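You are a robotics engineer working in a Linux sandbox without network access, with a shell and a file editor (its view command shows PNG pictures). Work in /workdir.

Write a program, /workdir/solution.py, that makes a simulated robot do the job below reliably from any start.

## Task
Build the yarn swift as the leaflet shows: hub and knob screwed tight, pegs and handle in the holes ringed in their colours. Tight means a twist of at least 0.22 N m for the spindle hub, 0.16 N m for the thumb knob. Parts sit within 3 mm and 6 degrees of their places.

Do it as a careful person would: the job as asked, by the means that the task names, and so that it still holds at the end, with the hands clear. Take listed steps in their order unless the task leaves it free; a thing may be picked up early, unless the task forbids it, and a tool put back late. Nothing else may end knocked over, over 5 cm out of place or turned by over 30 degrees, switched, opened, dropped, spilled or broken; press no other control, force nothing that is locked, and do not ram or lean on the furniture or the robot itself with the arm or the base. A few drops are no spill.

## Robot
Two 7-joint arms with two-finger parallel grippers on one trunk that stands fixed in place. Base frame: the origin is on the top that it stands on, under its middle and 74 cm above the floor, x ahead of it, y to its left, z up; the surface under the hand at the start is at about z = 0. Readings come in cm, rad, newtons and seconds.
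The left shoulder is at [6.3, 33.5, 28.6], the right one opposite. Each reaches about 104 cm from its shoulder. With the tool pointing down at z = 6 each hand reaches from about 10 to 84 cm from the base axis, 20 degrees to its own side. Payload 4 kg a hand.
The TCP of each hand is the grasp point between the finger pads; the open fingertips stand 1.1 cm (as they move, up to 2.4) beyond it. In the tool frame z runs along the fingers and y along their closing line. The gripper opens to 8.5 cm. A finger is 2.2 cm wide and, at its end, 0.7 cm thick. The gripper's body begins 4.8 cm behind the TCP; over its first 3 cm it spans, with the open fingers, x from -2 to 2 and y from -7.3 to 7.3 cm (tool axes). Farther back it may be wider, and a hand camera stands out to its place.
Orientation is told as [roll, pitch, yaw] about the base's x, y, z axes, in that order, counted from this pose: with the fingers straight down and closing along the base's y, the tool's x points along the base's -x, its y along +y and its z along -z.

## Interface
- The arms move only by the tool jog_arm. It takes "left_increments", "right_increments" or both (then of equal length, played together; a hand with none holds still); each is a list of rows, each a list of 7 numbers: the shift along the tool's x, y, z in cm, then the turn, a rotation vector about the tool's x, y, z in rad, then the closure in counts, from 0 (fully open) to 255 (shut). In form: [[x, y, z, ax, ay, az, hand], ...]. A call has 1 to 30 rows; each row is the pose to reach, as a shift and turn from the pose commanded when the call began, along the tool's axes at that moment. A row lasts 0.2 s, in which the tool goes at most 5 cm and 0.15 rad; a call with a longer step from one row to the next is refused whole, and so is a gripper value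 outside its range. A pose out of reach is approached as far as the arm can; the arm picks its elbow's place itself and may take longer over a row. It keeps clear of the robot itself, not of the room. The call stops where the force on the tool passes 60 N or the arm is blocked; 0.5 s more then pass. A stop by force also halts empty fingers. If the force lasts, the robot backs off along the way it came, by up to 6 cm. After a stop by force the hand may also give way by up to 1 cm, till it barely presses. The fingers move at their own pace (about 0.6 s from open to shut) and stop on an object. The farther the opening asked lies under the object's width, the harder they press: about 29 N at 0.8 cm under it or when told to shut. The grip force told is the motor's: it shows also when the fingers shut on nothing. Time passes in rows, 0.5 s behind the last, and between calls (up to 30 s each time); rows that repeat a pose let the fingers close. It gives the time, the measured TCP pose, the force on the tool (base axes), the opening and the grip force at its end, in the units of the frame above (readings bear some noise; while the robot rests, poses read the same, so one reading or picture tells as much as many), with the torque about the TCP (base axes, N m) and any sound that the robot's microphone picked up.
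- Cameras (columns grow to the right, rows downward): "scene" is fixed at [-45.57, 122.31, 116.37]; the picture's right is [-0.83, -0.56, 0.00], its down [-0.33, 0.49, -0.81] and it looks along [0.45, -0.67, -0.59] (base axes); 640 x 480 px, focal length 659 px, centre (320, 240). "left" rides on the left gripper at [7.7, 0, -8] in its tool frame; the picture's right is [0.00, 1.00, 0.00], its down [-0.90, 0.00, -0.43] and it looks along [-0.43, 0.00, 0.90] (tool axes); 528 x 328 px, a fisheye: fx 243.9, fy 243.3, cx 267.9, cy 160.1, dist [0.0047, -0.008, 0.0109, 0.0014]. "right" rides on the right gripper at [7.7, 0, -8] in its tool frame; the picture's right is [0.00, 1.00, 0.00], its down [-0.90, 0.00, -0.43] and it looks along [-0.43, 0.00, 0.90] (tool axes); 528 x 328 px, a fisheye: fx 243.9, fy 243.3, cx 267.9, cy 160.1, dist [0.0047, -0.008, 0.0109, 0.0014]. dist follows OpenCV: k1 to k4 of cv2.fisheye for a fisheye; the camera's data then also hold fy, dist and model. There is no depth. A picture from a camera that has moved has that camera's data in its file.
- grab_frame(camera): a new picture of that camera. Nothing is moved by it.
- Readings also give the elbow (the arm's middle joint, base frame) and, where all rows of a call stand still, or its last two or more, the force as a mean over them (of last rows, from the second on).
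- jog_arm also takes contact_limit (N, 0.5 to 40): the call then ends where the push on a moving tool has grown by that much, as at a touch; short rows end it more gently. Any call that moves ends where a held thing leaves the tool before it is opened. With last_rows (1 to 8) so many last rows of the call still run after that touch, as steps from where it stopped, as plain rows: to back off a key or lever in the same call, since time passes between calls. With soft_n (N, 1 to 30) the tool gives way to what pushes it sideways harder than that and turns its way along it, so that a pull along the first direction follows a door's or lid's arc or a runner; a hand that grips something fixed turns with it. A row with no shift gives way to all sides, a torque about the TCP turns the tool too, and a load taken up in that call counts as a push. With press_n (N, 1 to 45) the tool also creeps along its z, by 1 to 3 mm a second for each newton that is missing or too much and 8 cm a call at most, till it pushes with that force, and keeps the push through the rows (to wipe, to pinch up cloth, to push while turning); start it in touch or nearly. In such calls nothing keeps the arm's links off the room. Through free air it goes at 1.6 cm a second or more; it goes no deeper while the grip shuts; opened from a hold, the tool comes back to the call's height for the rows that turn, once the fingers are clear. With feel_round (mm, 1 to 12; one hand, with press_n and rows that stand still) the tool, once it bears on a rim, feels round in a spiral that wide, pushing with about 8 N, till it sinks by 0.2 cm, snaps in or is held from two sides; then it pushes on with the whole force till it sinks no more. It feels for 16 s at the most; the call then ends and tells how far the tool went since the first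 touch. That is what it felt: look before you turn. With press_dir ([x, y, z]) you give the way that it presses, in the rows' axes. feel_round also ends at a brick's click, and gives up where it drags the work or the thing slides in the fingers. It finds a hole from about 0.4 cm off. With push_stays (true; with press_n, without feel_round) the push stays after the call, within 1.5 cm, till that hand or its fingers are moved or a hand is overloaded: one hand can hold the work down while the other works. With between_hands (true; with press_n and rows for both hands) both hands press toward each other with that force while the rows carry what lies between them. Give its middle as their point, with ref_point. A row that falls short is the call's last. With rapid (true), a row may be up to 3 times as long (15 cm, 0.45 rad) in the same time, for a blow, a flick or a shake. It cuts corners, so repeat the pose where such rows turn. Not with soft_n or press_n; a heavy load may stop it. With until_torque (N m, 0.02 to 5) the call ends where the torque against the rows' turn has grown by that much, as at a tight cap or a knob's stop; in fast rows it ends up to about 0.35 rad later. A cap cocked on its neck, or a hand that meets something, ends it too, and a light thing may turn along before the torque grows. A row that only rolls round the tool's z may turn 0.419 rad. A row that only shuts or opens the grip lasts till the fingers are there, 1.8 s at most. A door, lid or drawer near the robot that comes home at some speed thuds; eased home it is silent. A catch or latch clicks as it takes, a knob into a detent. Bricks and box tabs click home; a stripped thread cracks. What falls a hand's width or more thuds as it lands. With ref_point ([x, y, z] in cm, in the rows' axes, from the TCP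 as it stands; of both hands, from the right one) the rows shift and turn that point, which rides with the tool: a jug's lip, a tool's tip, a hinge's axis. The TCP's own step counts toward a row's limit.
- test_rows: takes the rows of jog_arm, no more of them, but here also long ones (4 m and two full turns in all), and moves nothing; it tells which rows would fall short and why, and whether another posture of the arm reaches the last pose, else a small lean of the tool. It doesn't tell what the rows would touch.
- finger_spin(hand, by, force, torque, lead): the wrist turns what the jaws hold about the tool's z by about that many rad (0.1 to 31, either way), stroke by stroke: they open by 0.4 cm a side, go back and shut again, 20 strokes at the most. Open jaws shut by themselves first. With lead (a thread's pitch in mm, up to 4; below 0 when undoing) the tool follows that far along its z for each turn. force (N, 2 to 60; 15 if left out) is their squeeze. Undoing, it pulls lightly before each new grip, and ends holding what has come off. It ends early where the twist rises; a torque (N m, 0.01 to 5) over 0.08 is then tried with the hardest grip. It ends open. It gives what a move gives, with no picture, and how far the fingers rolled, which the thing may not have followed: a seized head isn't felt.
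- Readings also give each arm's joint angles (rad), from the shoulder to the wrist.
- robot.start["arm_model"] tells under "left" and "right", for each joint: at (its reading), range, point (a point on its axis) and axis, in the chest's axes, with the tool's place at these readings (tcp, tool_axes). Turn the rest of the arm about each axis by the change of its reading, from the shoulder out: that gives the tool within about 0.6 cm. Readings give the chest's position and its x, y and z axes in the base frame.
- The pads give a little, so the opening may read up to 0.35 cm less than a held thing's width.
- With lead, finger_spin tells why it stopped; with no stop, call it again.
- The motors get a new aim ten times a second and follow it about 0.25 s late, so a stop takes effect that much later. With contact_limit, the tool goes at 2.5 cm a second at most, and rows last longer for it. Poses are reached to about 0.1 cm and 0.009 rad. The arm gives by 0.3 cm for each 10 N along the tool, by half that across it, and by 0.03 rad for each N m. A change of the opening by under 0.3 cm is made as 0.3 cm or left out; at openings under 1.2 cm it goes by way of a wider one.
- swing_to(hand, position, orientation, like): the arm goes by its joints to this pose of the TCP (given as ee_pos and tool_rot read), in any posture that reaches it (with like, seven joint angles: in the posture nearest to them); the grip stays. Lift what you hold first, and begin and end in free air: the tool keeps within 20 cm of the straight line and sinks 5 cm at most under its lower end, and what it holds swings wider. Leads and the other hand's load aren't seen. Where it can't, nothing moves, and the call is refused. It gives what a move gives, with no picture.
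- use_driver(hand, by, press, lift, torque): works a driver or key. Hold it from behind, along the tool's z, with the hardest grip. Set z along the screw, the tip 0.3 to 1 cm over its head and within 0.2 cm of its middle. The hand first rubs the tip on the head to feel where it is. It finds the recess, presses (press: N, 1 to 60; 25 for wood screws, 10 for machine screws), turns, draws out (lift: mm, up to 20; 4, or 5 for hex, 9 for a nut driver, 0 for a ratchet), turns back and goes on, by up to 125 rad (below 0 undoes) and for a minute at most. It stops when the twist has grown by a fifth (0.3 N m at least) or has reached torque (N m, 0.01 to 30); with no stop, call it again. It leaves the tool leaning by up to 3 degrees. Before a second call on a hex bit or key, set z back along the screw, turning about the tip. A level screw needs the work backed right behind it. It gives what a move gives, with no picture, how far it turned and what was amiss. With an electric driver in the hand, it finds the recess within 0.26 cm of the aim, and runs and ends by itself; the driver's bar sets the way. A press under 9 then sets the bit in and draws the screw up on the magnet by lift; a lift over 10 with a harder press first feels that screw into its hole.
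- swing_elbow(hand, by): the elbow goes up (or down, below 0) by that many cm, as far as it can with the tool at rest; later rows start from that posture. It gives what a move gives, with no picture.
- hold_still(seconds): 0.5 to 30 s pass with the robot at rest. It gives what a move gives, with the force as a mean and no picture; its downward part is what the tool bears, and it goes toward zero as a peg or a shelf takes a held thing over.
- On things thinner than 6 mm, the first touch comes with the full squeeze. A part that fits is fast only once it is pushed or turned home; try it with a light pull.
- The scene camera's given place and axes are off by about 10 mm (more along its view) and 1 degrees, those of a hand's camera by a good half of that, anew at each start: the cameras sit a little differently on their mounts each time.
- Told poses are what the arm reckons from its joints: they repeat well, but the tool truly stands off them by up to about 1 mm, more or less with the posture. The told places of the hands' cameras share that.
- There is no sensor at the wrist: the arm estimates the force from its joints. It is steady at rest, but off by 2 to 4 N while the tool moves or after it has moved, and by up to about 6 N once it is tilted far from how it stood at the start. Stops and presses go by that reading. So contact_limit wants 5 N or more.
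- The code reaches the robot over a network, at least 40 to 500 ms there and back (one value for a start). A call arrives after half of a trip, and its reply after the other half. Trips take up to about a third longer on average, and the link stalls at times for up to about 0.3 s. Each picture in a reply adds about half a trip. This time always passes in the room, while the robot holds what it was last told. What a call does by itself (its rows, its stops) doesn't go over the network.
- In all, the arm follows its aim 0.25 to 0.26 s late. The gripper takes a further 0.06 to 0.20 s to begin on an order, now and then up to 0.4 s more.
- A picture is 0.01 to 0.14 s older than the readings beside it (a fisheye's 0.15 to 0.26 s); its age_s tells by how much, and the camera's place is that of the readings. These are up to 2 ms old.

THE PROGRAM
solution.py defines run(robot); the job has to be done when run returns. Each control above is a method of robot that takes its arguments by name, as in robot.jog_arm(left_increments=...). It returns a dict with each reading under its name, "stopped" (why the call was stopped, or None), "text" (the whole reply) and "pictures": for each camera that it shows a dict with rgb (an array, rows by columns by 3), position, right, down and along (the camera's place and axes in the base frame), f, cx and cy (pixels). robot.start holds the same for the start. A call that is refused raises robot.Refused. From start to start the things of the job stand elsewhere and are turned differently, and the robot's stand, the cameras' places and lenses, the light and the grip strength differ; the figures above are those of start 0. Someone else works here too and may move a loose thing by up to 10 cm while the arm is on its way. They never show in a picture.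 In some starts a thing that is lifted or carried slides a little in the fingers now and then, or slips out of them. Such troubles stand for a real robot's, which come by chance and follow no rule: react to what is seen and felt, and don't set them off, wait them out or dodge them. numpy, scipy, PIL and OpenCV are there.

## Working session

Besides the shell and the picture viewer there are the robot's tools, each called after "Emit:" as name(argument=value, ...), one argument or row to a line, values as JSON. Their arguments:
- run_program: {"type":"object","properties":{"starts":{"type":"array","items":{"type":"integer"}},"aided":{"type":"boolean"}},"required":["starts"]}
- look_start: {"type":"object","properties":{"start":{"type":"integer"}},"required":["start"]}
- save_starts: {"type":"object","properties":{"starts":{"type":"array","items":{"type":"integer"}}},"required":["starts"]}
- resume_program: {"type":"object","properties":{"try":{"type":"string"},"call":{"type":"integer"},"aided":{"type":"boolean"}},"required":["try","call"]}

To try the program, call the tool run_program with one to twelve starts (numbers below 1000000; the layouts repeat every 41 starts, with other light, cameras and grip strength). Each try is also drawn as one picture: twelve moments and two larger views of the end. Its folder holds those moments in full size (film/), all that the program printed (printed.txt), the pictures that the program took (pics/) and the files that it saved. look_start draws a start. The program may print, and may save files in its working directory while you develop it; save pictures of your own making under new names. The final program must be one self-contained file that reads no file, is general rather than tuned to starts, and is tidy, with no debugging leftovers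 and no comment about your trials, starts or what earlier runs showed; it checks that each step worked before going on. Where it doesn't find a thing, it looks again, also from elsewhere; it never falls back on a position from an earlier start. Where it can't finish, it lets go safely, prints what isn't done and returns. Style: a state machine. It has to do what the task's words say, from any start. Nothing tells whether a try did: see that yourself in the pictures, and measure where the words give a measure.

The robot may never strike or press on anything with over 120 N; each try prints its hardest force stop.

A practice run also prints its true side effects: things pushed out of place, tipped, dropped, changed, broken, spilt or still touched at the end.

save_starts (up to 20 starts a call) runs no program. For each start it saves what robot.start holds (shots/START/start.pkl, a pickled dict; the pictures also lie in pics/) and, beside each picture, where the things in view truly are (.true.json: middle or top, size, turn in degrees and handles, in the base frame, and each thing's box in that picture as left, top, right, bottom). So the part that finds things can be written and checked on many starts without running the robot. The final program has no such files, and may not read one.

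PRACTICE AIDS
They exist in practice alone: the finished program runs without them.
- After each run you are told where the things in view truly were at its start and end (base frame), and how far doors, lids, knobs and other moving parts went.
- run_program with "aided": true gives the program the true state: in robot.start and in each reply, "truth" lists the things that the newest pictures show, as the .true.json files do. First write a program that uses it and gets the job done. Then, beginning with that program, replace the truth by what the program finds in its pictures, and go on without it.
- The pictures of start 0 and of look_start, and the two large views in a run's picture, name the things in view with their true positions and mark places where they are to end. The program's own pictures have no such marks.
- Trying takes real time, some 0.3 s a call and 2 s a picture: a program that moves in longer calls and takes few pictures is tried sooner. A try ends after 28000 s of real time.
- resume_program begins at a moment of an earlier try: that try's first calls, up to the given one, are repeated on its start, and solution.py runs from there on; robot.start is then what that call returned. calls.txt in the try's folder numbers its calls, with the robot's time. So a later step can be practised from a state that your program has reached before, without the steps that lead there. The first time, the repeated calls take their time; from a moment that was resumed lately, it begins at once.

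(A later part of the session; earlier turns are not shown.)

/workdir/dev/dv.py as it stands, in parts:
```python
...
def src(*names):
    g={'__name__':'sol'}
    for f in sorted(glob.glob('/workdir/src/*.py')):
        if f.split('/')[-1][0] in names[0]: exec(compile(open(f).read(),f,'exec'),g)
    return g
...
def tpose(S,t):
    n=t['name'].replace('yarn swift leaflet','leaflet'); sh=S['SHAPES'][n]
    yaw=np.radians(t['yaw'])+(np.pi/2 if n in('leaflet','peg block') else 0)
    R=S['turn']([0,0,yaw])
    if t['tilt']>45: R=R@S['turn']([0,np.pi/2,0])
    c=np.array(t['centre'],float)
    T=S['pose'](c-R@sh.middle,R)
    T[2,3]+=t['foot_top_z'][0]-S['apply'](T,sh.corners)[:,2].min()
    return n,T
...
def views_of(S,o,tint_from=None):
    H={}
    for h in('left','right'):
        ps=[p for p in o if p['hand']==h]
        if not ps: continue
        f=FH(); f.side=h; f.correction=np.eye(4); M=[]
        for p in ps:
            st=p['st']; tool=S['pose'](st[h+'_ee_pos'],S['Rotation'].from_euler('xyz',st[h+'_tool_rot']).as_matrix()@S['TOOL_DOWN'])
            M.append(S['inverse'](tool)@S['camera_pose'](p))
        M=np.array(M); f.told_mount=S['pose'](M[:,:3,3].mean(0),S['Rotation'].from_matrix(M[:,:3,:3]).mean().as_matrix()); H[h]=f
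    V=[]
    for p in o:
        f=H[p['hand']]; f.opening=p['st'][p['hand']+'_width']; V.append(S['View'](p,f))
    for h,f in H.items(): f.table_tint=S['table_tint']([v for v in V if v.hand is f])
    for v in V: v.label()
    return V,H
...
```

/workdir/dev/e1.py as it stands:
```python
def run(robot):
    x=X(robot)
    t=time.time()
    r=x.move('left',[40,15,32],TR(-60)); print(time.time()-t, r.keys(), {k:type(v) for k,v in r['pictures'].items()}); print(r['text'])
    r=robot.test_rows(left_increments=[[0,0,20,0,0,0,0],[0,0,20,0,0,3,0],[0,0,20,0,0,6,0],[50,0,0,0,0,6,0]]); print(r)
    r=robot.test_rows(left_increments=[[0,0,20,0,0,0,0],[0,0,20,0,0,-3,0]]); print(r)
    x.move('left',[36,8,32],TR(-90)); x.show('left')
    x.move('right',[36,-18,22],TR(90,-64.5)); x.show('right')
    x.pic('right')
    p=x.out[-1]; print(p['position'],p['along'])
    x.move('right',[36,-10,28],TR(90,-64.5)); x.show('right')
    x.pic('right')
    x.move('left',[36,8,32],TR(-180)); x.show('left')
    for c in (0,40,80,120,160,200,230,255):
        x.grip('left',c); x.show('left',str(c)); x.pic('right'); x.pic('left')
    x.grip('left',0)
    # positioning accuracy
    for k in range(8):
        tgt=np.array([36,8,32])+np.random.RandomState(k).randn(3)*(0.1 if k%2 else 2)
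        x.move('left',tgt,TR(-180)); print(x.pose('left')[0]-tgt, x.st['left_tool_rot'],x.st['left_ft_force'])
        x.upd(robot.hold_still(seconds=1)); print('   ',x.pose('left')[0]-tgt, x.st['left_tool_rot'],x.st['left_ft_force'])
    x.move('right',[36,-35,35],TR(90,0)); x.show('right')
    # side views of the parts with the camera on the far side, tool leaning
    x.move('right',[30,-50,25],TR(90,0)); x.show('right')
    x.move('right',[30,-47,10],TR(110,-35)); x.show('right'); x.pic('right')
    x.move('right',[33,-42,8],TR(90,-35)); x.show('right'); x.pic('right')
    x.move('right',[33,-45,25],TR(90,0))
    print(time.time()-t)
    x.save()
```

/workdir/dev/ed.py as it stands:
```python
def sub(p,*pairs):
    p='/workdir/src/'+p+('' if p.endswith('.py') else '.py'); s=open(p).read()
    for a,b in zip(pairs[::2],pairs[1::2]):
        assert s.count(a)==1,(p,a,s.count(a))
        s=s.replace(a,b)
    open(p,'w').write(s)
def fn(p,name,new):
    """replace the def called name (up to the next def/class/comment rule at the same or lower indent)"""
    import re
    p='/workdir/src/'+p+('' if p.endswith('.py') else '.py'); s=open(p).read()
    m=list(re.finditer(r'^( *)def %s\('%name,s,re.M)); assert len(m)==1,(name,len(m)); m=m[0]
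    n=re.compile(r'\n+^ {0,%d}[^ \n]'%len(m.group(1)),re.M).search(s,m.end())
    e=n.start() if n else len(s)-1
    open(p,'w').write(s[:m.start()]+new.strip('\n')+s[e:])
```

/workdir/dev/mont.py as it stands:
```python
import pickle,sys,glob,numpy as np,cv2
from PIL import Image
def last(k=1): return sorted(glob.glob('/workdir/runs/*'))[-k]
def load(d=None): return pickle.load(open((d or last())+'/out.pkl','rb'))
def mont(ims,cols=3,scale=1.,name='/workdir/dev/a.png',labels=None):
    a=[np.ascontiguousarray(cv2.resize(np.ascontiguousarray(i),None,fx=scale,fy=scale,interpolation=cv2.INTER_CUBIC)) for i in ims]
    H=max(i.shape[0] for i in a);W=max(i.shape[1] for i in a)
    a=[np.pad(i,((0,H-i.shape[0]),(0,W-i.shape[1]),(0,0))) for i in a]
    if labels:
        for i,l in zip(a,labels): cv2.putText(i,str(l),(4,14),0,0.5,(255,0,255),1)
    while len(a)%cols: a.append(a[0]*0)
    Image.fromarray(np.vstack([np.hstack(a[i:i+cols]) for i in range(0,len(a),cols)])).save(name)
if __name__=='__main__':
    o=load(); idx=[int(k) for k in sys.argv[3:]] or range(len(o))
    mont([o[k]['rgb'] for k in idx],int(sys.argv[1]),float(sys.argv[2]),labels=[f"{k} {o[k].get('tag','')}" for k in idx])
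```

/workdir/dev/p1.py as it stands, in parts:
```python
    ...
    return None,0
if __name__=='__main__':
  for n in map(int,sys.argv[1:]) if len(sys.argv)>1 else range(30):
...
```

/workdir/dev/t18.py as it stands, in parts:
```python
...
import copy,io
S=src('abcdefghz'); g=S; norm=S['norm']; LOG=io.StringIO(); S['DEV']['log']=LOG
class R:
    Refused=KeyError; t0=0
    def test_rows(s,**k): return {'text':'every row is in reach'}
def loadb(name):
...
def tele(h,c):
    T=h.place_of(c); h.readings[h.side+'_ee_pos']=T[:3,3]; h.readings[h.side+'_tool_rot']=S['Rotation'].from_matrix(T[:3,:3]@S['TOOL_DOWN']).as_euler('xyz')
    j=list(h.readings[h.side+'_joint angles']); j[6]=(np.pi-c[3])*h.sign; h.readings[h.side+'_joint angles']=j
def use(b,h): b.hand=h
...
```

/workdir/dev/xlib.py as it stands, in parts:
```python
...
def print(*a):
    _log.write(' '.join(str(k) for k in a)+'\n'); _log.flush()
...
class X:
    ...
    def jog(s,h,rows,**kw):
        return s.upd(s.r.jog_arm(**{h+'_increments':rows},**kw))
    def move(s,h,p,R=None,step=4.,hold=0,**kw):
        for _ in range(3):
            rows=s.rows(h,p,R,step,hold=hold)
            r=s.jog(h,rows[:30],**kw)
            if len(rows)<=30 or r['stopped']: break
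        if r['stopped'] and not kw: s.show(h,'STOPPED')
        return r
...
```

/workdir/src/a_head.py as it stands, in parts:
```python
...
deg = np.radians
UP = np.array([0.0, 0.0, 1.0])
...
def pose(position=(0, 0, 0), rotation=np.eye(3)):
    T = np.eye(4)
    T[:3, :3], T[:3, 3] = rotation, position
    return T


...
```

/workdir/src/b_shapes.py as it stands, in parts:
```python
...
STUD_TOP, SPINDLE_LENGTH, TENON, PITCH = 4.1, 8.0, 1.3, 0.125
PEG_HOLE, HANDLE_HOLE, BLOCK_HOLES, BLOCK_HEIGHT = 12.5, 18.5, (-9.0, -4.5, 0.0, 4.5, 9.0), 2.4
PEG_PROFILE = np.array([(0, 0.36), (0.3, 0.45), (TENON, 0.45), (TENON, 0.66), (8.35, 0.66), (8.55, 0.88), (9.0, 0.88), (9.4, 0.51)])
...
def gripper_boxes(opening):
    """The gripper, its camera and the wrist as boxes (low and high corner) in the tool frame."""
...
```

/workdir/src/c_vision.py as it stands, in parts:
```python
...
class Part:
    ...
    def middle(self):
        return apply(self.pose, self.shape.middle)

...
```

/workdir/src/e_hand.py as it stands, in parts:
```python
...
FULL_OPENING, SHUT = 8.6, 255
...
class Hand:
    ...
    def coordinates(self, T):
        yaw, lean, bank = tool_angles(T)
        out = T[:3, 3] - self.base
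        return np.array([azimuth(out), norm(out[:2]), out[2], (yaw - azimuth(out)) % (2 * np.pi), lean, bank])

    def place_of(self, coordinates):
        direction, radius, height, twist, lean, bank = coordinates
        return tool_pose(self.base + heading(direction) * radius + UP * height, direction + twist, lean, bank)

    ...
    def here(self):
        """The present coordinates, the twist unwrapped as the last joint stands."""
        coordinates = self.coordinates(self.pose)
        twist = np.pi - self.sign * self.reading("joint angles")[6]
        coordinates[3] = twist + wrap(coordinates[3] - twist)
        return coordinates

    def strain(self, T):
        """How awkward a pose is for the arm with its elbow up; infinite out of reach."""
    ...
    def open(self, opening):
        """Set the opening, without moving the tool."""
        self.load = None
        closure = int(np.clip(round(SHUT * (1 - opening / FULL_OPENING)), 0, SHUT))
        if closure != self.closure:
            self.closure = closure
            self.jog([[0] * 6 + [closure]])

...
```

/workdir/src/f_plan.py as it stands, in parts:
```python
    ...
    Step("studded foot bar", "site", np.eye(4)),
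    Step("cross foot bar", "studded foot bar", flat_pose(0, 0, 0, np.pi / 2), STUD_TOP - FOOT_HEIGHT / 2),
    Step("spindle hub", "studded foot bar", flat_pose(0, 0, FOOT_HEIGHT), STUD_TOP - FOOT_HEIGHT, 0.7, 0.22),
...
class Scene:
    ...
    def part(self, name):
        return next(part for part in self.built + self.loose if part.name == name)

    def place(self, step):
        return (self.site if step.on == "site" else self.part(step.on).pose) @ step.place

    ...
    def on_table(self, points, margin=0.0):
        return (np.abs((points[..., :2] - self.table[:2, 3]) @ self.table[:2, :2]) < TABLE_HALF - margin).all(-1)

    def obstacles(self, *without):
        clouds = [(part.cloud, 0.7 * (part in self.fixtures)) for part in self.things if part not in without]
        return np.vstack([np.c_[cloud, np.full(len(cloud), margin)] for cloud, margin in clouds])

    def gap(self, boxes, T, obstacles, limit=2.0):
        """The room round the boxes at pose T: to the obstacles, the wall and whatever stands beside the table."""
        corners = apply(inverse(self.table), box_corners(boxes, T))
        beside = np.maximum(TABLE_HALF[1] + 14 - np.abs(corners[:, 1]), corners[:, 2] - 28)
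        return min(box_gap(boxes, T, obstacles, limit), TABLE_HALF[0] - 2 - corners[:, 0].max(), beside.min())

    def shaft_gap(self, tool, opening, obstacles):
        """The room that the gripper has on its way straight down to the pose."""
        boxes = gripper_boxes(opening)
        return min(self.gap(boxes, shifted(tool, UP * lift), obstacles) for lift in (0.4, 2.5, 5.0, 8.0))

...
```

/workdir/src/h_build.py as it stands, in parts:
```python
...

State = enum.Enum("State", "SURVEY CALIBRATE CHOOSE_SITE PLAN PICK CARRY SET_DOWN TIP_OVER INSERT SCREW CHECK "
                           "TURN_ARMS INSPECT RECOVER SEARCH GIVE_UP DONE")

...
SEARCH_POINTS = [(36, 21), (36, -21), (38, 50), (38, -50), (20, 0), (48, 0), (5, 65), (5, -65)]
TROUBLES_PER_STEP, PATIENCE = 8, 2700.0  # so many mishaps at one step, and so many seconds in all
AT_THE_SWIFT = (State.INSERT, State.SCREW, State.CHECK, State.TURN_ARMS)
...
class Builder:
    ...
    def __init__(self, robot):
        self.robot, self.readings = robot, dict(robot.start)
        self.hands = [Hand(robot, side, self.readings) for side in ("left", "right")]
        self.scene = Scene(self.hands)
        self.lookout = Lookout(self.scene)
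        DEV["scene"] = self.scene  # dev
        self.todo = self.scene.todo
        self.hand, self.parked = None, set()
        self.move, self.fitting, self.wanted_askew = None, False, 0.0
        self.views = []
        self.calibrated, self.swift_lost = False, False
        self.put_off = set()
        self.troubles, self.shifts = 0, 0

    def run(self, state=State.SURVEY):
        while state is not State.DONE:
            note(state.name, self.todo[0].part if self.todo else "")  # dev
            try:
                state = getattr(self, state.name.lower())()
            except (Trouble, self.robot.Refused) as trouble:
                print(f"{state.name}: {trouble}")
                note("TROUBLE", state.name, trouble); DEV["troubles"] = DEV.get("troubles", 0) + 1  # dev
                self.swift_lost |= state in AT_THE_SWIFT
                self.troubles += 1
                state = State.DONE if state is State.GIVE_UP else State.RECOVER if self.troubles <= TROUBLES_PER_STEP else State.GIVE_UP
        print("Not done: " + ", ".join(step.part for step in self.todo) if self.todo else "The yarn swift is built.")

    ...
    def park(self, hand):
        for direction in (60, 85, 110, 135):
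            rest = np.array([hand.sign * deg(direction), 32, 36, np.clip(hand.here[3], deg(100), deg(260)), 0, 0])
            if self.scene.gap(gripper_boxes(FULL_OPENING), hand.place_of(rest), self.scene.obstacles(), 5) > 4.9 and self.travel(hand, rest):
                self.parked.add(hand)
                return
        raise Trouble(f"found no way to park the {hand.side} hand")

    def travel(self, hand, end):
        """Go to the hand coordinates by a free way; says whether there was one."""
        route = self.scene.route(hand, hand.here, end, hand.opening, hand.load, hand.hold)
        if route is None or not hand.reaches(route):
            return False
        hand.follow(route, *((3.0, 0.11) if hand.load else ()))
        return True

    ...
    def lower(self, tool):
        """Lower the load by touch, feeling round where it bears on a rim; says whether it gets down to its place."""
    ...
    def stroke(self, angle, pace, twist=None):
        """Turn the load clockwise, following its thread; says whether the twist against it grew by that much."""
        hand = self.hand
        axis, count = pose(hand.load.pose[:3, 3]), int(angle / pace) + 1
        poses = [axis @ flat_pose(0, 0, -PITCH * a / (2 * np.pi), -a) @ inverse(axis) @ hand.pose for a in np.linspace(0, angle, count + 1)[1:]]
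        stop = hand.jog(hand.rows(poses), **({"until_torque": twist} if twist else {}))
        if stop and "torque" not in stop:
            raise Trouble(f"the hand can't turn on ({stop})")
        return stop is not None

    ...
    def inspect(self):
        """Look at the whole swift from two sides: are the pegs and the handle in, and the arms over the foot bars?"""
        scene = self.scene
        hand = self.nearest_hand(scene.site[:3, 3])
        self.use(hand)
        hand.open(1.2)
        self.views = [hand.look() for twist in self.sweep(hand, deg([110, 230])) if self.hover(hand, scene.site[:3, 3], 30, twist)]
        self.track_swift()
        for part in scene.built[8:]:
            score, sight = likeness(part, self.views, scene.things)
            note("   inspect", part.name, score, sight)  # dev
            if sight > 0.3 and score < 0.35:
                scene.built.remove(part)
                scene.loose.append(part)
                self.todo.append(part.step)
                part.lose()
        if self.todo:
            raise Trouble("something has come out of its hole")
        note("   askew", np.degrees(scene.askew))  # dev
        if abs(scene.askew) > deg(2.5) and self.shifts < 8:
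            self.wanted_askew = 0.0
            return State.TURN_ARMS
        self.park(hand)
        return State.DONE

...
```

View /workdir/runs/029_start2/film.png

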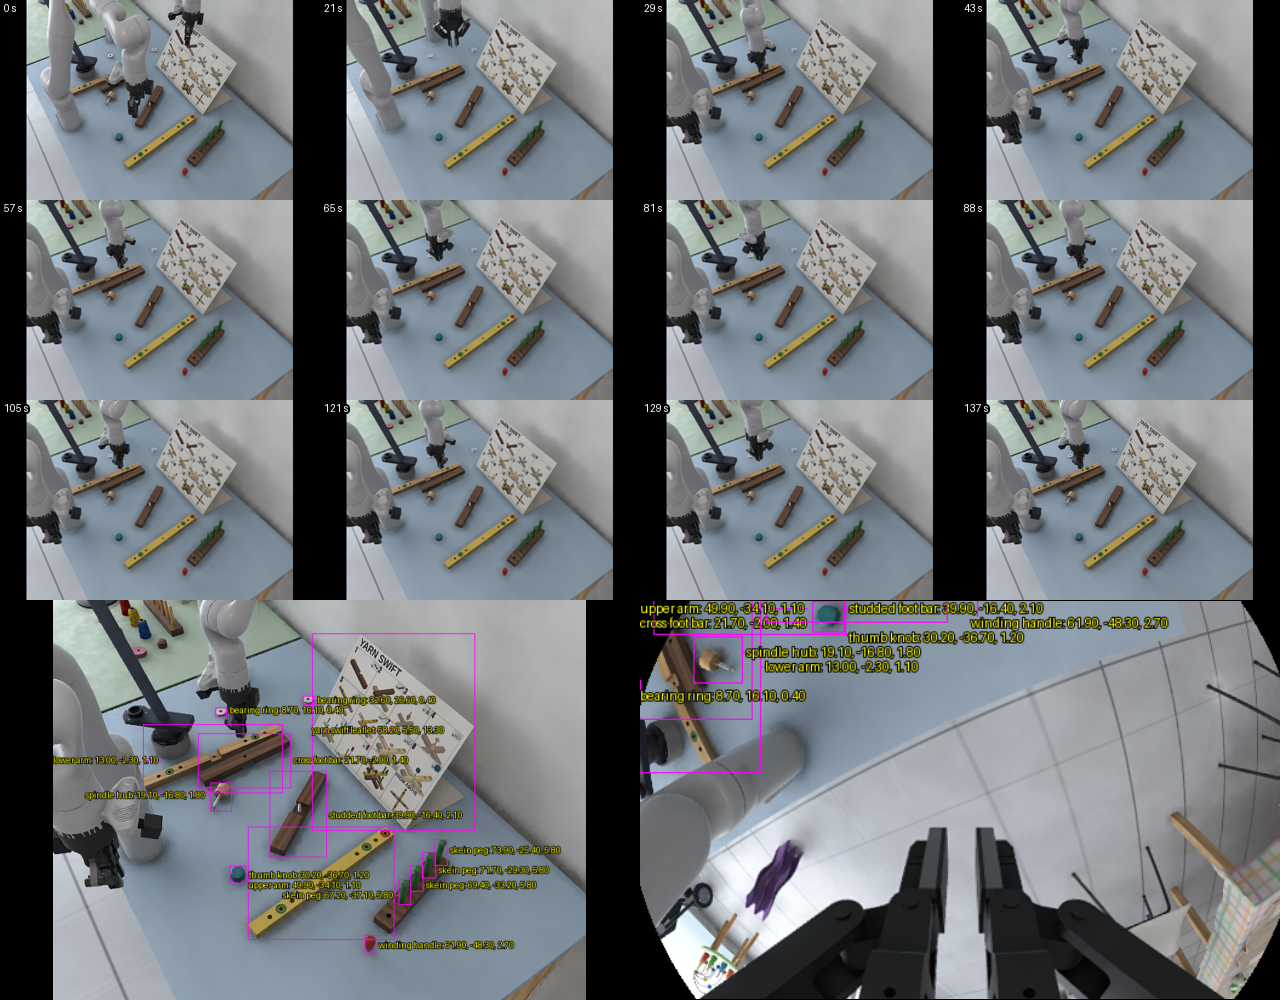

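```bash
cd /workdir/dev; cat t16.py; echo ------; cat t14.py; echo -----; cat t11.py; ls ../shots/2 ../shots/2/*
```

```text
from dv import *
S=src('abcdefg'); V=[]
for run,ts in (('026_start3',[51.0]),('028_start3',[432.9])):
    o,H,at=run_views(S,run)
    for t in ts: V+=at(t)
o=load('/workdir/runs/014_start0'); W,H=views_of(S,[p for p in o if p['hand']!='scene'])
_,H0,_=run_views(S,'026_start0')
ps=[p for p in o if p['hand']!='scene']
for v,p in zip(W,ps):
    v.p=p; v.hand.correction=H0[v.hand.side].correction
    if any(p is o[k] for k in (9,10,11,12)): V.append(v)
def prof(x):
    rs,h1,r1,h2,r2,h3,r3,h4,r4,r0,rt,rtop=x
    return [(0,r0),(0.3,rt),(1.3,rt),(1.3,rs),(h1,r1),(h2,r2),(h3,r3),(h4,r4),(5.3,rtop)]
ims=[]
def ev(x,verbose=False):
    S['SHAPES']['winding handle']=S['Shape'](S['turned'](prof(x),S['RED'])+S['mark'](0,5.3,x[-1],S['HIDDEN']),True,3.0)
    tot=0
    for v in V:
        t=[t for t in v.p['truth'] if 'handle' in t['name']][0]
        c=np.r_[t['centre'][:2],np.mean(t['foot_top_z'])]
        p=S['Part']('winding handle',S['pose'](c-(0,0,2.65)))
        g=[([p],S['pose'](p.middle),(0.15,0.15,0.02,0.002,0.002,0))]
        outs=S['adjust'](lambda r:[S['Outline'](v,p,[],r)],g,(0.4,0.2,))
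        e=outs[0].errors(p.pose,v.camera); s=np.mean(np.log1p(e**2))+0.03*np.sum(((p.middle-c)/0.1)**2)
        tot+=s
        if verbose:
            print(round(s,2),np.sqrt(np.mean(e**2)).round(2),p.middle-c,e.mean().round(2),len(e)); O=outs[0]; k=5
            im=np.clip(cv2.resize(v.rgb,None,fx=k,fy=k,interpolation=cv2.INTER_CUBIC)*1.3,0,255).astype(np.uint8); px=v.project(p.middle).astype(int); x0,y0=np.clip(px[0]-40,0,448),np.clip(px[1]-45,0,238)
            for q,col in((O.found,(255,255,0)),(v.project(S['apply'](p.pose,O.points)),(0,255,255))):
                for a in ((q+.5)*k).astype(int): cv2.circle(im,tuple(map(int,a)),1,col,-1)
            ims.append(im[y0*k:(y0+90)*k,x0*k:(x0+80)*k])
    return tot
x=np.array([0.7,2.5,0.85,3.5,1.07,4.0,1.07,4.8,0.95,0.36,0.45,0.55]); st=np.array([.06,.3,.06,.2,.04,.2,.04,.15,.06,.04,.02,.06]); f=ev(x); t0=time.time(); print(f)
for it in range(8):
    for k in range(len(x)):
        for sg in (1,-1):
            y=x.copy(); y[k]+=sg*st[k]
            if np.diff([p[0] for p in prof(y)][3:]).min()<0.05: continue
            g=ev(y)
            if g<f: x,f=y,g; break
    st*=0.85
print(x,f); ev(x,True); mont(ims,4,0.9)
------
from dv import *
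S=src('abcdefg'); o,H,at=run_views(S,'028_start3')
from scipy.optimize import least_squares
V=[v for t in (749.5,782.8,829.0,859.7,760.0,796.5,843.7,872.2,778.2,852.9,881.3) for v in at(t)]
def prof(x):
    r0,c0,rt,rs0,cs,rs,h1,h2,rh,h3,rtop=x
    return [(0,r0),(c0,rt),(1.3,rt),(1.3,rs0),(1.3+cs,rs),(h1,rs),(h2,rh),(h3,rh),(9.4,rtop)]
def ev(x,verbose=False):
    S['SHAPES']['skein peg']=S['Shape'](S['turned'](prof(x),S['GREEN'])+S['mark'](0,9.4,x[-1],S['HIDDEN']),True,3.0)
    tot=0
    for v in V:
        P=mparts(S,v.p); me=min([p for p in P if 'skein' in p.name],key=lambda p:np.linalg.norm(p.middle-v.tool[:3,3])); P=[q for q in P if q is not me and np.linalg.norm(q.middle-me.middle)<25]
        t=min([t for t in v.p['truth'] if 'skein' in t['name']],key=lambda t:np.linalg.norm(me.middle-t['centre']))
        c=np.r_[t['centre'][:2],np.mean(t['foot_top_z'])]+(-0.06,-0.04,0)
        p=S['Part']('skein peg',S['pose'](c-(0,0,4.7)))
        g=[([p],S['pose'](p.middle),(0.04,0.04,0.02,0.002,0.002,0))]
        outs=S['adjust'](lambda r:[S['Outline'](v,p,P,r)],g,(0.2,))
        e=outs[0].errors(p.pose,v.camera); s=np.mean(np.log1p(e**2))+0.1*np.sum(((p.middle-c)/0.1)**2)
        tot+=s
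        if verbose: print(round(s,2),np.sqrt(np.mean(e**2)).round(2),p.middle-c,e.mean().round(2),len(e))
    return tot
x=np.array([0.35,0.2,0.45,0.62,0.2,0.7,8.2,8.6,0.9,9.0,0.5]); st=np.array([.06,.1,.03,.06,.1,.015,.2,.1,.03,.1,.06]); f=ev(x,True); t0=time.time()
for it in range(5):
    for k in range(len(x)):
        for sg in (1,-1):
            y=x.copy(); y[k]+=sg*st[k]
            if y[1]<0.03 or y[4]<0.03 or y[9]-y[7]<0.03: continue
            g=ev(y)
            if g<f: x,f=y,g; break
    print(it,x,f,time.time()-t0); st*=0.8
ev(x,True)
-----
from dv import *
S=src('abcdefg'); o,H,at=run_views(S,'027_start3')
from scipy.optimize import minimize
V=[v for t in (526.7,548.7,564.9,648.7,662.7) for v in at(t)]
def ev(r0,h1,h2,r2,r1,verbose=False):
    S['SHAPES']['thumb knob']=S['Shape'](S['turned']([(0,r0),(h1,r0),(h2,r2),(2.3,r1)],S['TEAL'],sides=8),True)
    tot=0
    for v in V:
        P=[q for q in mparts(S,v.p) if 'knob' not in q.name]; t=[t for t in v.p['truth'] if 'knob' in t['name']][0]
        R=S['turn']([0,0,np.radians(t['yaw'])+np.pi/8])
        if t['tilt']>90: R=R@S['turn']([np.pi,0,0])
        z=np.mean(t['foot_top_z']); p=S['Part']('thumb knob',S['pose'](np.r_[t['centre'][:2],z]-R@(0,0,1.15),R))
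        a=0.05*(t['tilt']==177)
        g=[([p],S['pose'](p.middle),(0.15,0.15,0.03,a,a,0.2))]
        outs=S['adjust'](lambda r:[S['Outline'](v,p,P,r)],g,(0.4,0.2))
        e=outs[0].errors(p.pose,v.camera); s=np.sqrt(np.mean(np.minimum(e**2,9)))
        tot+=s
        if verbose: print(round(s,2),p.middle-t['centre'],e.mean().round(2),len(e))
    return tot
x0=np.array([1.69,1.5,1.95,1.55,1.2])
r=minimize(lambda x:ev(*x),x0,method='Nelder-Mead',options=dict(maxfev=120,initial_simplex=x0+np.r_[np.zeros((1,5)),np.diag([.03,.2,.1,.1,.1])]))
print(r.x,r.fun); ev(*r.x,True)
for x in [(1.69,1.8,2.05,1.445,1.2),(1.7,1.7,2.0,1.45,1.2),(1.7,1.9,2.1,1.45,1.2),(1.7,1.8,2.05,1.475,1.25)]: print(x,ev(*x,True))
../shots/2/start.pkl

../shots/2:
pics
start.pkl

../shots/2/pics:
000_left.json
000_left.png
000_left.true.json
000_right.json
000_right.png
000_right.true.json
000_scene.json
000_scene.png
000_scene.true.json
```

```bash
cd /workdir/dev; cat > t19.py <<'E'
from dv import *
S=src('abcdefg'); out={}
for d in sorted(glob.glob('/workdir/runs/029*')+glob.glob('/workdir/runs/026*')+glob.glob('/workdir/runs/017*')):
    k=int(d.split('start')[1])
    if k in out: continue
    o=load(d); o=o[:6] if '017' not in d else o[2:8]
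    V,H=views_of(S,o); T=S['find_table'](V); L=S['find_leaflet'](V,S['azimuth'](T[:,0]))
    t=[t for f in glob.glob(f'/workdir/shots/{k}/pics/*.true.json') for t in (lambda j:j if isinstance(j,list) else j['things'])(json.load(open(f))) if 'leaflet' in t['name']][0]
    out[k]=T; R=S['inverse'](T)@S['tpose'](S,t)[1] if 0 else S['inverse'](T)@tpose(S,t)[1]
    print(k,T[:2,3],np.degrees(S['azimuth'](T[:,0])).round(1),'leaflet rel',R[:2,3].round(1),np.degrees(S['azimuth'](R[:,0])).round(1),'robot rel',S['inverse'](T)[:2,3].round(1),'est err',(L[:2,3]-tpose(S,t)[1][:2,3]).round(1))
pickle.dump(out,open('tables.pkl','wb'))
E
python3 t19.py; python3 - <<'E'
import json,glob
j=json.load(open('/workdir/shots/2/pics/000_scene.true.json')); print(type(j), str(j)[:600])
for k in range(30):
    T={}
    for f in glob.glob(f'/workdir/shots/{k}/pics/*.true.json'):
        j=json.load(open(f))
        for t in (j if isinstance(j,list) else j['things']): T[(t['name'],tuple(t['centre']))]=t
    L=[t for t in T.values() if 'leaflet' in t['name']]
    n=sum(t['name'] in('studded foot bar','cross foot bar','lower arm','upper arm','spindle hub','bearing ring','thumb knob','skein peg','winding handle','peg block') for t in T.values())
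    print(k,n,L and (L[0]['centre'],L[0]['yaw']),end=' | ')
E
```

```text
11 [30. 17.] 0.0 leaflet rel [30.9  0.8] -2.0 robot rel [-30. -17.] est err [0.6 0.7]
13 [35. 13.] 0.0 leaflet rel [28.5  5. ] -7.0 robot rel [-35. -13.] est err [0.5 0.5]
15 [29. 13.] 0.0 leaflet rel [32.1 -4.9] 0.0 robot rel [-29. -13.] est err [ 0.9 -0.1]
2 [ 37. -16.] 45.0 leaflet rel [30.2  0.2] 0.0 robot rel [-14.8  37.5] est err [ 1.3 -0.5]
20 [35. -7.] 0.0 leaflet rel [25.3  6.9] -18.0 robot rel [-35.   7.] est err [0.7 0.1]
22 [30. 18.] 0.0 leaflet rel [31.7  0. ] 0.0 robot rel [-30. -18.] est err [0.8 0. ]
23 [34. 13.] 0.0 leaflet rel [30.5 -1.2] -2.0 robot rel [-34. -13.] est err [ 1.  -0.3]
24 [35. 22.] 0.0 leaflet rel [29.5 -0.9] -1.0 robot rel [-35. -22.] est err [1.  0.4]
3 [35.  2.] 0.0 leaflet rel [30.4  1.9] -2.0 robot rel [-35.  -2.] est err [0.6 0.1]
4 [34. -8.] 0.0 leaflet rel [32.   0.2] 0.0 robot rel [-34.   8.] est err [ 0.5 -0.7]
7 [35. -2.] 0.0 leaflet rel [30.  -2.4] 2.0 robot rel [-35.   2.] est err [ 0.5 -0.1]
8 [34. 22.] 0.0 leaflet rel [32.4 -0.3] 1.0 robot rel [-34. -22.] est err [ 1.1 -0.2]
0 [35.  3.] 0.0 leaflet rel [30.6 -1.7] 3.0 robot rel [-35.  -3.] est err [ 0.4 -0.3]
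12 [34. 13.] 0.0 leaflet rel [30.8 -7.2] -3.0 robot rel [-34. -13.] est err [0.7 0.2]
28 [30. 13.] 0.0 leaflet rel [29.8  0.4] 2.0 robot rel [-30. -13.] est err [0.2 0.1]
1 [30. -3.] 0.0 leaflet rel [30.4  0. ] 0.0 robot rel [-30.   3.] est err [0.1 0. ]
14 [35. -2.] 0.0 leaflet rel [30.9 -1.7] 1.0 robot rel [-35.   2.] est err [ 1.1 -0.3]
19 [30.  7.] 0.0 leaflet rel [30.2 -0.6] 0.0 robot rel [-30.  -7.] est err [0.3 0.1]
5 [35. 13.] 0.0 leaflet rel [30.2 -4.1] 0.0 robot rel [-35. -13.] est err [1.3 0.6]
9 [35. -7.] 0.0 leaflet rel [28.6  9.8] 2.0 robot rel [-35.   7.] est err [ 0.9 -0.3]
<class 'dict'> {'time_s': 0.0, 'things': [{'name': 'studded foot bar', 'centre': [39.9, -16.4, 2.1], 'size': [26.0, 3.6, 4.1], 'yaw': -101.0, 'tilt': 0, 'foot_top_z': [0.0, 4.1], 'box': [260, 205, 328, 308]}, {'name': 'cross foot bar', 'centre': [21.7, -2.0, 1.4], 'size': [26.0, 3.6, 2.7], 'yaw': 47.0, 'tilt': 0, 'foot_top_z': [0.0, 2.7], 'box': [174, 197, 232, 225]}, {'name': 'bearing ring', 'centre': [32.6, 26.6, 0.4], 'size': [3.2, 3.0, 0.8], 'yaw': 146.0, 'tilt': 0, 'foot_top_z': [0.0, 0.8], 'box': [300, 115, 313, 125]}, {'name': 'bearing ring', 'centre': [8.7, 16.1, 0.4], 'size': [3.2, 3.0, 0.8], 'yaw':
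0 14 ([65.6, 1.3, 13.3], -87.0) | 1 14 ([60.4, -3.0, 13.3], -90.0) | 2 14 ([58.2, 5.5, 13.3], -45.0) | 3 14 ([65.4, 3.9, 13.3], -92.0) | 4 14 ([66.0, -7.8, 13.3], -90.0) | 5 14 ([65.2, 8.9, 13.3], -90.0) | 6 14 ([60.5, 17.3, 13.3], -90.0) | 7 14 ([65.0, -4.4, 13.3], -88.0) | 8 14 ([66.4, 21.7, 13.3], -89.0) | 9 14 ([63.6, 2.8, 13.3], -88.0) | 10 14 ([59.5, 1.4, 13.3], -92.0) | 11 14 ([60.9, 17.8, 13.3], -92.0) | 12 14 ([64.8, 5.8, 13.3], -93.0) | 13 14 ([63.5, 18.0, 13.3], -97.0) | 14 14 ([65.9, -3.7, 13.3], -89.0) | 15 14 ([61.1, 8.1, 13.3], -90.0) | 16 14 ([65.6, 22.5, 13.3], -92.0) | 17 14 ([64.9, 20.1, 13.3], -91.0) | 18 14 ([60.8, -13.5, 13.3], -91.0) | 19 14 ([60.2, 6.4, 13.3], -90.0) | 20 14 ([60.3, -0.1, 13.3], -108.0) | 21 13 ([65.8, 4.9, 13.3], -89.0) | 22 14 ([61.7, 18.0, 13.3], -90.0) | 23 14 ([64.5, 11.8, 13.3], -92.0) | 24 14 ([64.5, 21.1, 13.3], -91.0) | 25 14 ([66.0, 7.5, 13.3], -88.0) | 26 14 ([65.1, 13.8, 13.3], -91.0) | 27 14 ([65.2, 2.1, 13.3], -88.0) | 28 14 ([59.8, 13.4, 13.3], -88.0) | 29 14 ([64.3, 0.2, 13.3], -92.0) | 
```

```bash
cd /workdir/dev; python3 - <<'E'
from ed import *
sub('b_shapes','PEG_HOLE, HANDLE_HOLE, BLOCK_HOLES, BLOCK_HEIGHT = 12.5, 18.5,','PEG_HOLE, HANDLE_HOLE, BLOCK_HOLES, BLOCK_HEIGHT = 12.5, 18.6,')
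sub('h_build','''        for direction in (60, 85, 110, 135):
            rest = np.array([hand.sign * deg(direction), 32, 36, np.clip(hand.here[3], deg(100), deg(260)), 0, 0])
            if self.scene.gap(gripper_boxes(FULL_OPENING), hand.place_of(rest), self.scene.obstacles(), 5) > 4.9 and self.travel(hand, rest):
''','''        for direction, radius, height in PARKING:
            rest = np.array([hand.sign * deg(direction), radius, height, np.clip(hand.here[3], deg(100), deg(260)), 0, 0])
            if self.scene.gap(gripper_boxes(FULL_OPENING), hand.place_of(rest), self.scene.obstacles(), 5) > 3 and self.travel(hand, rest):
''','''TROUBLES_PER_STEP, PATIENCE''','''PARKING = [(60, 32, 36), (85, 32, 36), (35, 30, 38), (110, 32, 36), (10, 28, 42), (-10, 27, 42), (-30, 27, 44)]  # as for the left hand
TROUBLES_PER_STEP, PATIENCE''')
E
cat > ps.py <<'E'
"""planning-only whole runs: ps.py mode seed layouts...   mode letters: m mirror, v someone moves, s slips, d detail"""
from dv import *
import io,contextlib,collections,traceback
S=src('abcdefgh'); norm,pose,UP,inverse,apply=[S[k] for k in('norm','pose','UP','inverse','apply')]; Rot=S['Rotation']
TAB=pickle.load(open('tables.pkl','rb')); mode=sys.argv[1]
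class Fake:
    class Refused(Exception): pass
    def __init__(s,k):
        s.start=pickle.load(open(f'/workdir/shots/{k}/start.pkl','rb')); s.t=0; s.near=[]; s.r={k:v for k,v in s.start.items() if k.startswith(('left_','right_'))}; s.slip=None
    def test_rows(s,**k): return {'text':'every row is in reach'}
    def jog_arm(s,**k):
        b=s.b; sc=b.scene
        for h in b.hands:
            rows=k.get(h.side+'_increments')
            if not rows: continue
            assert len(rows)<=30
            T0=h.pose; tw=h.here[3]; ob=None
            for n,r in enumerate(rows):
                T=T0@pose(r[:3],S['turn'](r[3:6])); tw+=S['wrap'](h.coordinates(T)[3]-tw)
                if sc.table is not None and n%2==0 and b.calibrated:
                    me=[h.load]+([b.move.part] if b.move else [])
                    ob=sc.obstacles(*me) if ob is None else ob
                    g=sc.gap(S['gripper_boxes'](h.opening),T,ob)
                    if g<0.02 and s.state not in('INSERT','SET_DOWN','CHECK','SCREW') or g<=0 and s.state in ('SCREW','CHECK') and r[2]<0.01: s.near.append(s.state[:4]+':'+(b.todo[0].part[:5] if b.todo else ''))
                    if h.strain(T)==np.inf: s.near.append('reach'+s.state[:4])
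            j=list(s.r[h.side+'_joint angles']); j[6]=(np.pi-tw)*h.sign
            c=rows[-1][6]; w=8.6*(1-c/255) if c<255 else b.move.width
            if s.slip and h.load and s.state=='CARRY': w=0; s.drop(h.load); s.slip=None
            s.r.update({h.side+'_ee_pos':T[:3,3],h.side+'_tool_rot':Rot.from_matrix(T[:3,:3]@S['TOOL_DOWN']).as_euler('xyz'),h.side+'_joint angles':j,h.side+'_width':w})
        s.t+=0.2*len(rows or k['left_increments'])+0.8
        return {**s.r,'time_s':s.t,'text':'','stopped':'torque' if 'until_torque' in k else None}
    def scatter(s,part,centre,sigma,rests):
        sc=s.b.scene; ob=sc.obstacles(part); ob[:,3]=0; old=part.pose
        for n in range(999):
            part.pose=rests(centre()+rng.normal(0,sigma*(1+n/50),2))
            if S['box_gap'](part.shape.boxes,part.pose,ob,1)>0.15 and sc.on_table(part.middle,2): break
        else: part.pose=old
        s.true[part]=part.pose
    def drop(s,part):
        st=S['stances'](part.shape); name=part.name; long=part.shape.size[0]>9; yaw=part.yaw; c=part.middle[:2]; goal=s.b.move.goal[:2,3]
        st=st[:1] if name=='bearing ring' else st[1:] if name in('skein peg','winding handle','spindle hub') else st[:1]*2+st
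        R=st[rng.integers(len(st))][:3,:3]; s.log.append('DROP%s%.0f'%(name[:5],R[2,2]))
        s.scatter(part,lambda:c+(goal-c)*rng.uniform(0,.7)**2,2 if long else 4,lambda c:S['resting'](part.shape,S['turn']([0,0,yaw+rng.normal(0,.3 if long else 3)])@R,*c))
def run(k,seed):
    global rng; rng=np.random.default_rng(seed*100+k); R=Fake(k); LOG=io.StringIO(); S['DEV']['log']=LOG; R.log=[]; R.true={}
    T={}
    for f in glob.glob(f'/workdir/shots/{k}/pics/*.true.json'):
        for t in json.load(open(f))['things']: T[(t['name'],tuple(t['centre']))]=t
    things=[tpose(S,t) for t in T.values() if t['name'].replace('yarn swift leaflet','leaflet') in S['SHAPES']]
    L=dict(things)['leaflet']; table=TAB.get(k,S['flat_pose'](L[0,3]-30.5,L[1,3])); M=np.diag([1,-1 if 'm' in mode else 1,1,1.])
    table=M@table@M; things=[(n,S['shifted'](M@P@M,np.r_[rng.normal(0,.1,2),0])) for n,P in things]
    b=R.b=S['Builder'](R); sc=b.scene; lk=b.lookout
    def survey(v):
        sc.table=table; left=list(things)
        for p in [sc.leaflet,sc.block]+sc.loose:
            i=next((i for i,(n,P) in enumerate(left) if n==p.name),None)
            if i is None: p.pose=S['flat_pose'](40,45); continue
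            p.pose=left.pop(i)[1]
            if p.name=='skein peg': p.hole=1
        R.true={p:p.pose for p in sc.loose}
    def seek(v,least,parts=None):
        for p in lk.lost: p.pose=R.true[p]
    def height_over(part,step,v,least=0): part.pose=S['flat_pose'](*sc.place(step)[:3,3],part.yaw); return 0
    lk.survey=survey; lk.seek=seek; lk.confirm=lambda p,v:True; lk.notice_changes=lambda *a:0; lk.track_swift=lambda v:True; lk.measure_hold=lambda *a:True; lk.sag=lambda *a:0; lk.height_over=height_over; lk.find_crank=lambda *a:0
    S['calibrate']=lambda *a:1; S['likeness']=lambda *a:(1,1); S['Hand'].look=lambda *a,**k:None
    def lose(part):
        if R.true.get(part) is not part.pose and R.state!='CARRY':
            R.true[part]=part.pose
            if R.state=='TIP_OVER':
                roll=S['rotvec'](S['turn']([0,0,-part.yaw])@part.pose[:3,:3])[0]; roll=np.sign(roll)*np.floor(abs(roll)/(np.pi/2))*np.pi/2
                R.true[part]=S['resting'](part.shape,S['turn']([0,0,part.yaw])@S['turn']([roll,0,0]),*part.middle[:2])
        part.last_seen,part.pose,part.hole=part.middle,None,None
    S['Part'].lose=lose
    moves=set(rng.choice(13,2,replace=False)) if 'v' in mode else set(); slips=set(rng.choice(13,2,replace=False)) if 's' in mode else set()
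    for st in S['State']:
        if st.name=='DONE': continue
        def wrap(f,name):
            def g():
                R.state=name; n=len(sc.built)
                if name=='PLAN' and n in moves and b.todo:
                    moves.discard(n); p=next(p for p in sc.loose if p.name==b.todo[0].part)
                    if p.hole is None and p.pose is not None:
                        P=p.pose; R.log.append('MOVE'+p.name[:5]); R.scatter(p,lambda:S['heading'](rng.uniform(0,7))[:2]*rng.uniform(5,10),0.01,lambda c:S['shifted'](P,np.r_[c,0]))
                if name=='CARRY' and n in slips: slips.discard(n); R.slip=1
                if name=='PICK' and not b.fitting: R.log.append(b.move.part.name[:5]+'>')
                if name=='PICK' and b.fitting and S['DEV']['cost']>6: R.log.append('%s$%.0f'%(b.move.part.name[:5],S['DEV']['cost']))
                if name in('TURN_ARMS','TIP_OVER'): R.log.append(name[:4])
                return f()
            return g
        setattr(b,st.name.lower(),wrap(getattr(b,st.name.lower()),st.name))
    out=io.StringIO(); t0=time.time()
    with contextlib.redirect_stdout(out):
        try: b.run()
        except Exception: print(traceback.format_exc()[-700:])
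    lines=[l for l in out.getvalue().strip().split('\n') if 'slipped' not in l]; ok=lines[-1].startswith('The yarn')
    print(k,'OK ' if ok else 'BAD','%.0fs/%.0f'%(R.t,time.time()-t0),' '.join(R.log),dict(collections.Counter(R.near)) or '',dict(collections.Counter(lines[:-1] if ok else lines)) or '',flush=True)
    if 'd' in mode: open('ps.log','w').write(LOG.getvalue()); pickle.dump([(p.name,p.pose) for p in sc.things],open('ps.pkl','wb'))
    return b
if __name__=='__main__':
    for k in [int(a) for a in sys.argv[3:]] or range(30): run(k,int(sys.argv[2]))
E
timeout 280 python3 ps.py d 0 2 9
```

```text
2 OK  569s/9 spind> {'reachPICK': 1, 'CHEC:beari': 2} 
9 OK  609s/11 spind> spind> upper$7 {'CHEC:beari': 2} 
```

```bash
cd /workdir/dev; export OMP_NUM_THREADS=1 OPENBLAS_NUM_THREADS=1; (timeout 560 python3 ps.py n 1 > ps_n.txt 2>&1 &); timeout 560 python3 ps.py m 1 > ps_m.txt 2>&1; sleep 10; cat ps_n.txt ps_m.txt | sed -e "s/'CHEC:beari': [0-9],\? \?//" -e 's/{}//' | cut -c1-260
```

```text
0 OK  616s/9 spind> thumb> {'reachCARR': 1, 'reachSET_': 2, 'reachPICK': 2, } 
1 OK  624s/11 thumb> spind> spind>  
2 OK  587s/11 spind> spind>  
3 OK  560s/7 spind>  
4 BAD 403s/16 spind> windi> TURN  {'PLAN: found no way to take the upper arm': 9, 'Not done: upper arm, bearing ring, thumb knob, skein peg, skein peg, skein peg, skein peg, winding handle': 1}
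5 OK  602s/9 spind> spind> {'reachPICK': 8, } 
6 OK  592s/8 spind>  
7 OK  595s/8 thumb> spind> {'reachCARR': 2, 'reachSET_': 1, 'reachPICK': 2, } 
8 OK  587s/9 spind>  
9 BAD 422s/13 spind> spind> windi>  {'PLAN: found no way to take the upper arm': 9, 'Not done: upper arm, bearing ring, thumb knob, skein peg, skein peg, skein peg, skein peg, winding handle': 1}
10 OK  604s/9 spind> spind>  
11 OK  619s/10 spind> spind>  
12 OK  535s/7 spind> {'reachCARR': 2, 'reachSET_': 8, 'reachPICK': 2, } 
13 OK  624s/10 thumb> spind> spind>  
14 OK  583s/8 spind> {'reachPICK': 1, } 
15 OK  578s/9 spind> spind> {'reachCARR': 3, 'reachSET_': 10, 'reachPICK': 2, } 
16 OK  594s/9 spind>  
17 OK  651s/11 spind> spind> windi> {'reachCARR': 2, } 
18 OK  593s/8 spind> {'reachCARR': 2, 'reachSET_': 2, 'reachPICK': 2, } 
19 OK  571s/7 spind> {'reachCARR': 4, 'reachSET_': 2, 'reachPICK': 4, } 
20 OK  601s/10 cross> spind> {'reachCARR': 4, 'reachSET_': 9, 'reachPICK': 3, } 
21 OK  547s/8   
22 OK  581s/8 spind> {'reachCARR': 2, 'reachSET_': 2, 'reachPICK': 3, } 
23 OK  577s/8 spind>  
24 OK  612s/9 spind> {'reachSET_': 2, } 
25 OK  592s/7 thumb> spind> {'reachSET_': 2, 'reachPICK': 2, } 
26 OK  573s/9 spind> upper$6  
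27 OK  595s/9 spind> {'reachCARR': 9, 'reachSET_': 7, 'reachPICK': 5, } 
28 OK  569s/8 spind> {'reachCARR': 3, 'reachSET_': 3, 'reachPICK': 3, } 
29 OK  619s/10 spind> spind>  
0 OK  618s/9 spind> thumb> {'reachCARR': 4, 'reachSET_': 2, 'reachPICK': 3, } 
1 OK  637s/11 thumb> spind> spind>  
2 OK  595s/12 spind> spind>  
3 OK  572s/8 spind>  
4 OK  586s/9 thumb> spind> upper$9  
5 OK  613s/9 spind> spind> {'reachCARR': 4, 'reachPICK': 2, } 
6 OK  606s/8 spind>  
7 OK  579s/9 thumb> spind> {'reachCARR': 2, 'reachSET_': 2, 'reachPICK': 3, } 
8 OK  616s/9 spind>  
9 OK  604s/10 spind> spind>  
10 OK  610s/9 spind> spind>  
11 OK  636s/10 spind> spind>  
12 OK  564s/7 spind> {'reachCARR': 2, 'reachSET_': 8, 'reachPICK': 3, } 
13 OK  602s/9 thumb> spind> spind> {'reachCARR': 2, 'reachSET_': 3, 'reachPICK': 2, } 
14 OK  574s/8 spind> {'reachPICK': 1, } 
15 OK  594s/9 spind> spind> {'reachCARR': 3, 'reachSET_': 8, 'reachPICK': 2, } 
16 OK  604s/9 spind>  
17 OK  652s/12 spind> spind> windi> {'reachCARR': 2, } 
18 OK  574s/9 spind> {'reachCARR': 2, 'reachSET_': 2, 'reachPICK': 2, } 
19 OK  592s/7 spind> {'reachCARR': 5, 'reachSET_': 2, 'reachPICK': 4, } 
20 OK  589s/9 spind> {'reachCARR': 4, 'reachSET_': 9, 'reachPICK': 3, } 
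21 OK  568s/8   
22 OK  607s/8 spind> {'reachCARR': 5, 'reachSET_': 4, 'reachPICK': 3, } 
23 OK  577s/8 spind>  
24 OK  620s/10 spind> {'reachSET_': 2, } 
25 OK  605s/8 thumb> spind> {'reachCARR': 1, } 
26 OK  564s/9 spind>  
27 OK  616s/11 spind> spind>  
28 OK  611s/9 spind>  
29 OK  628s/11 spind> spind>  
```

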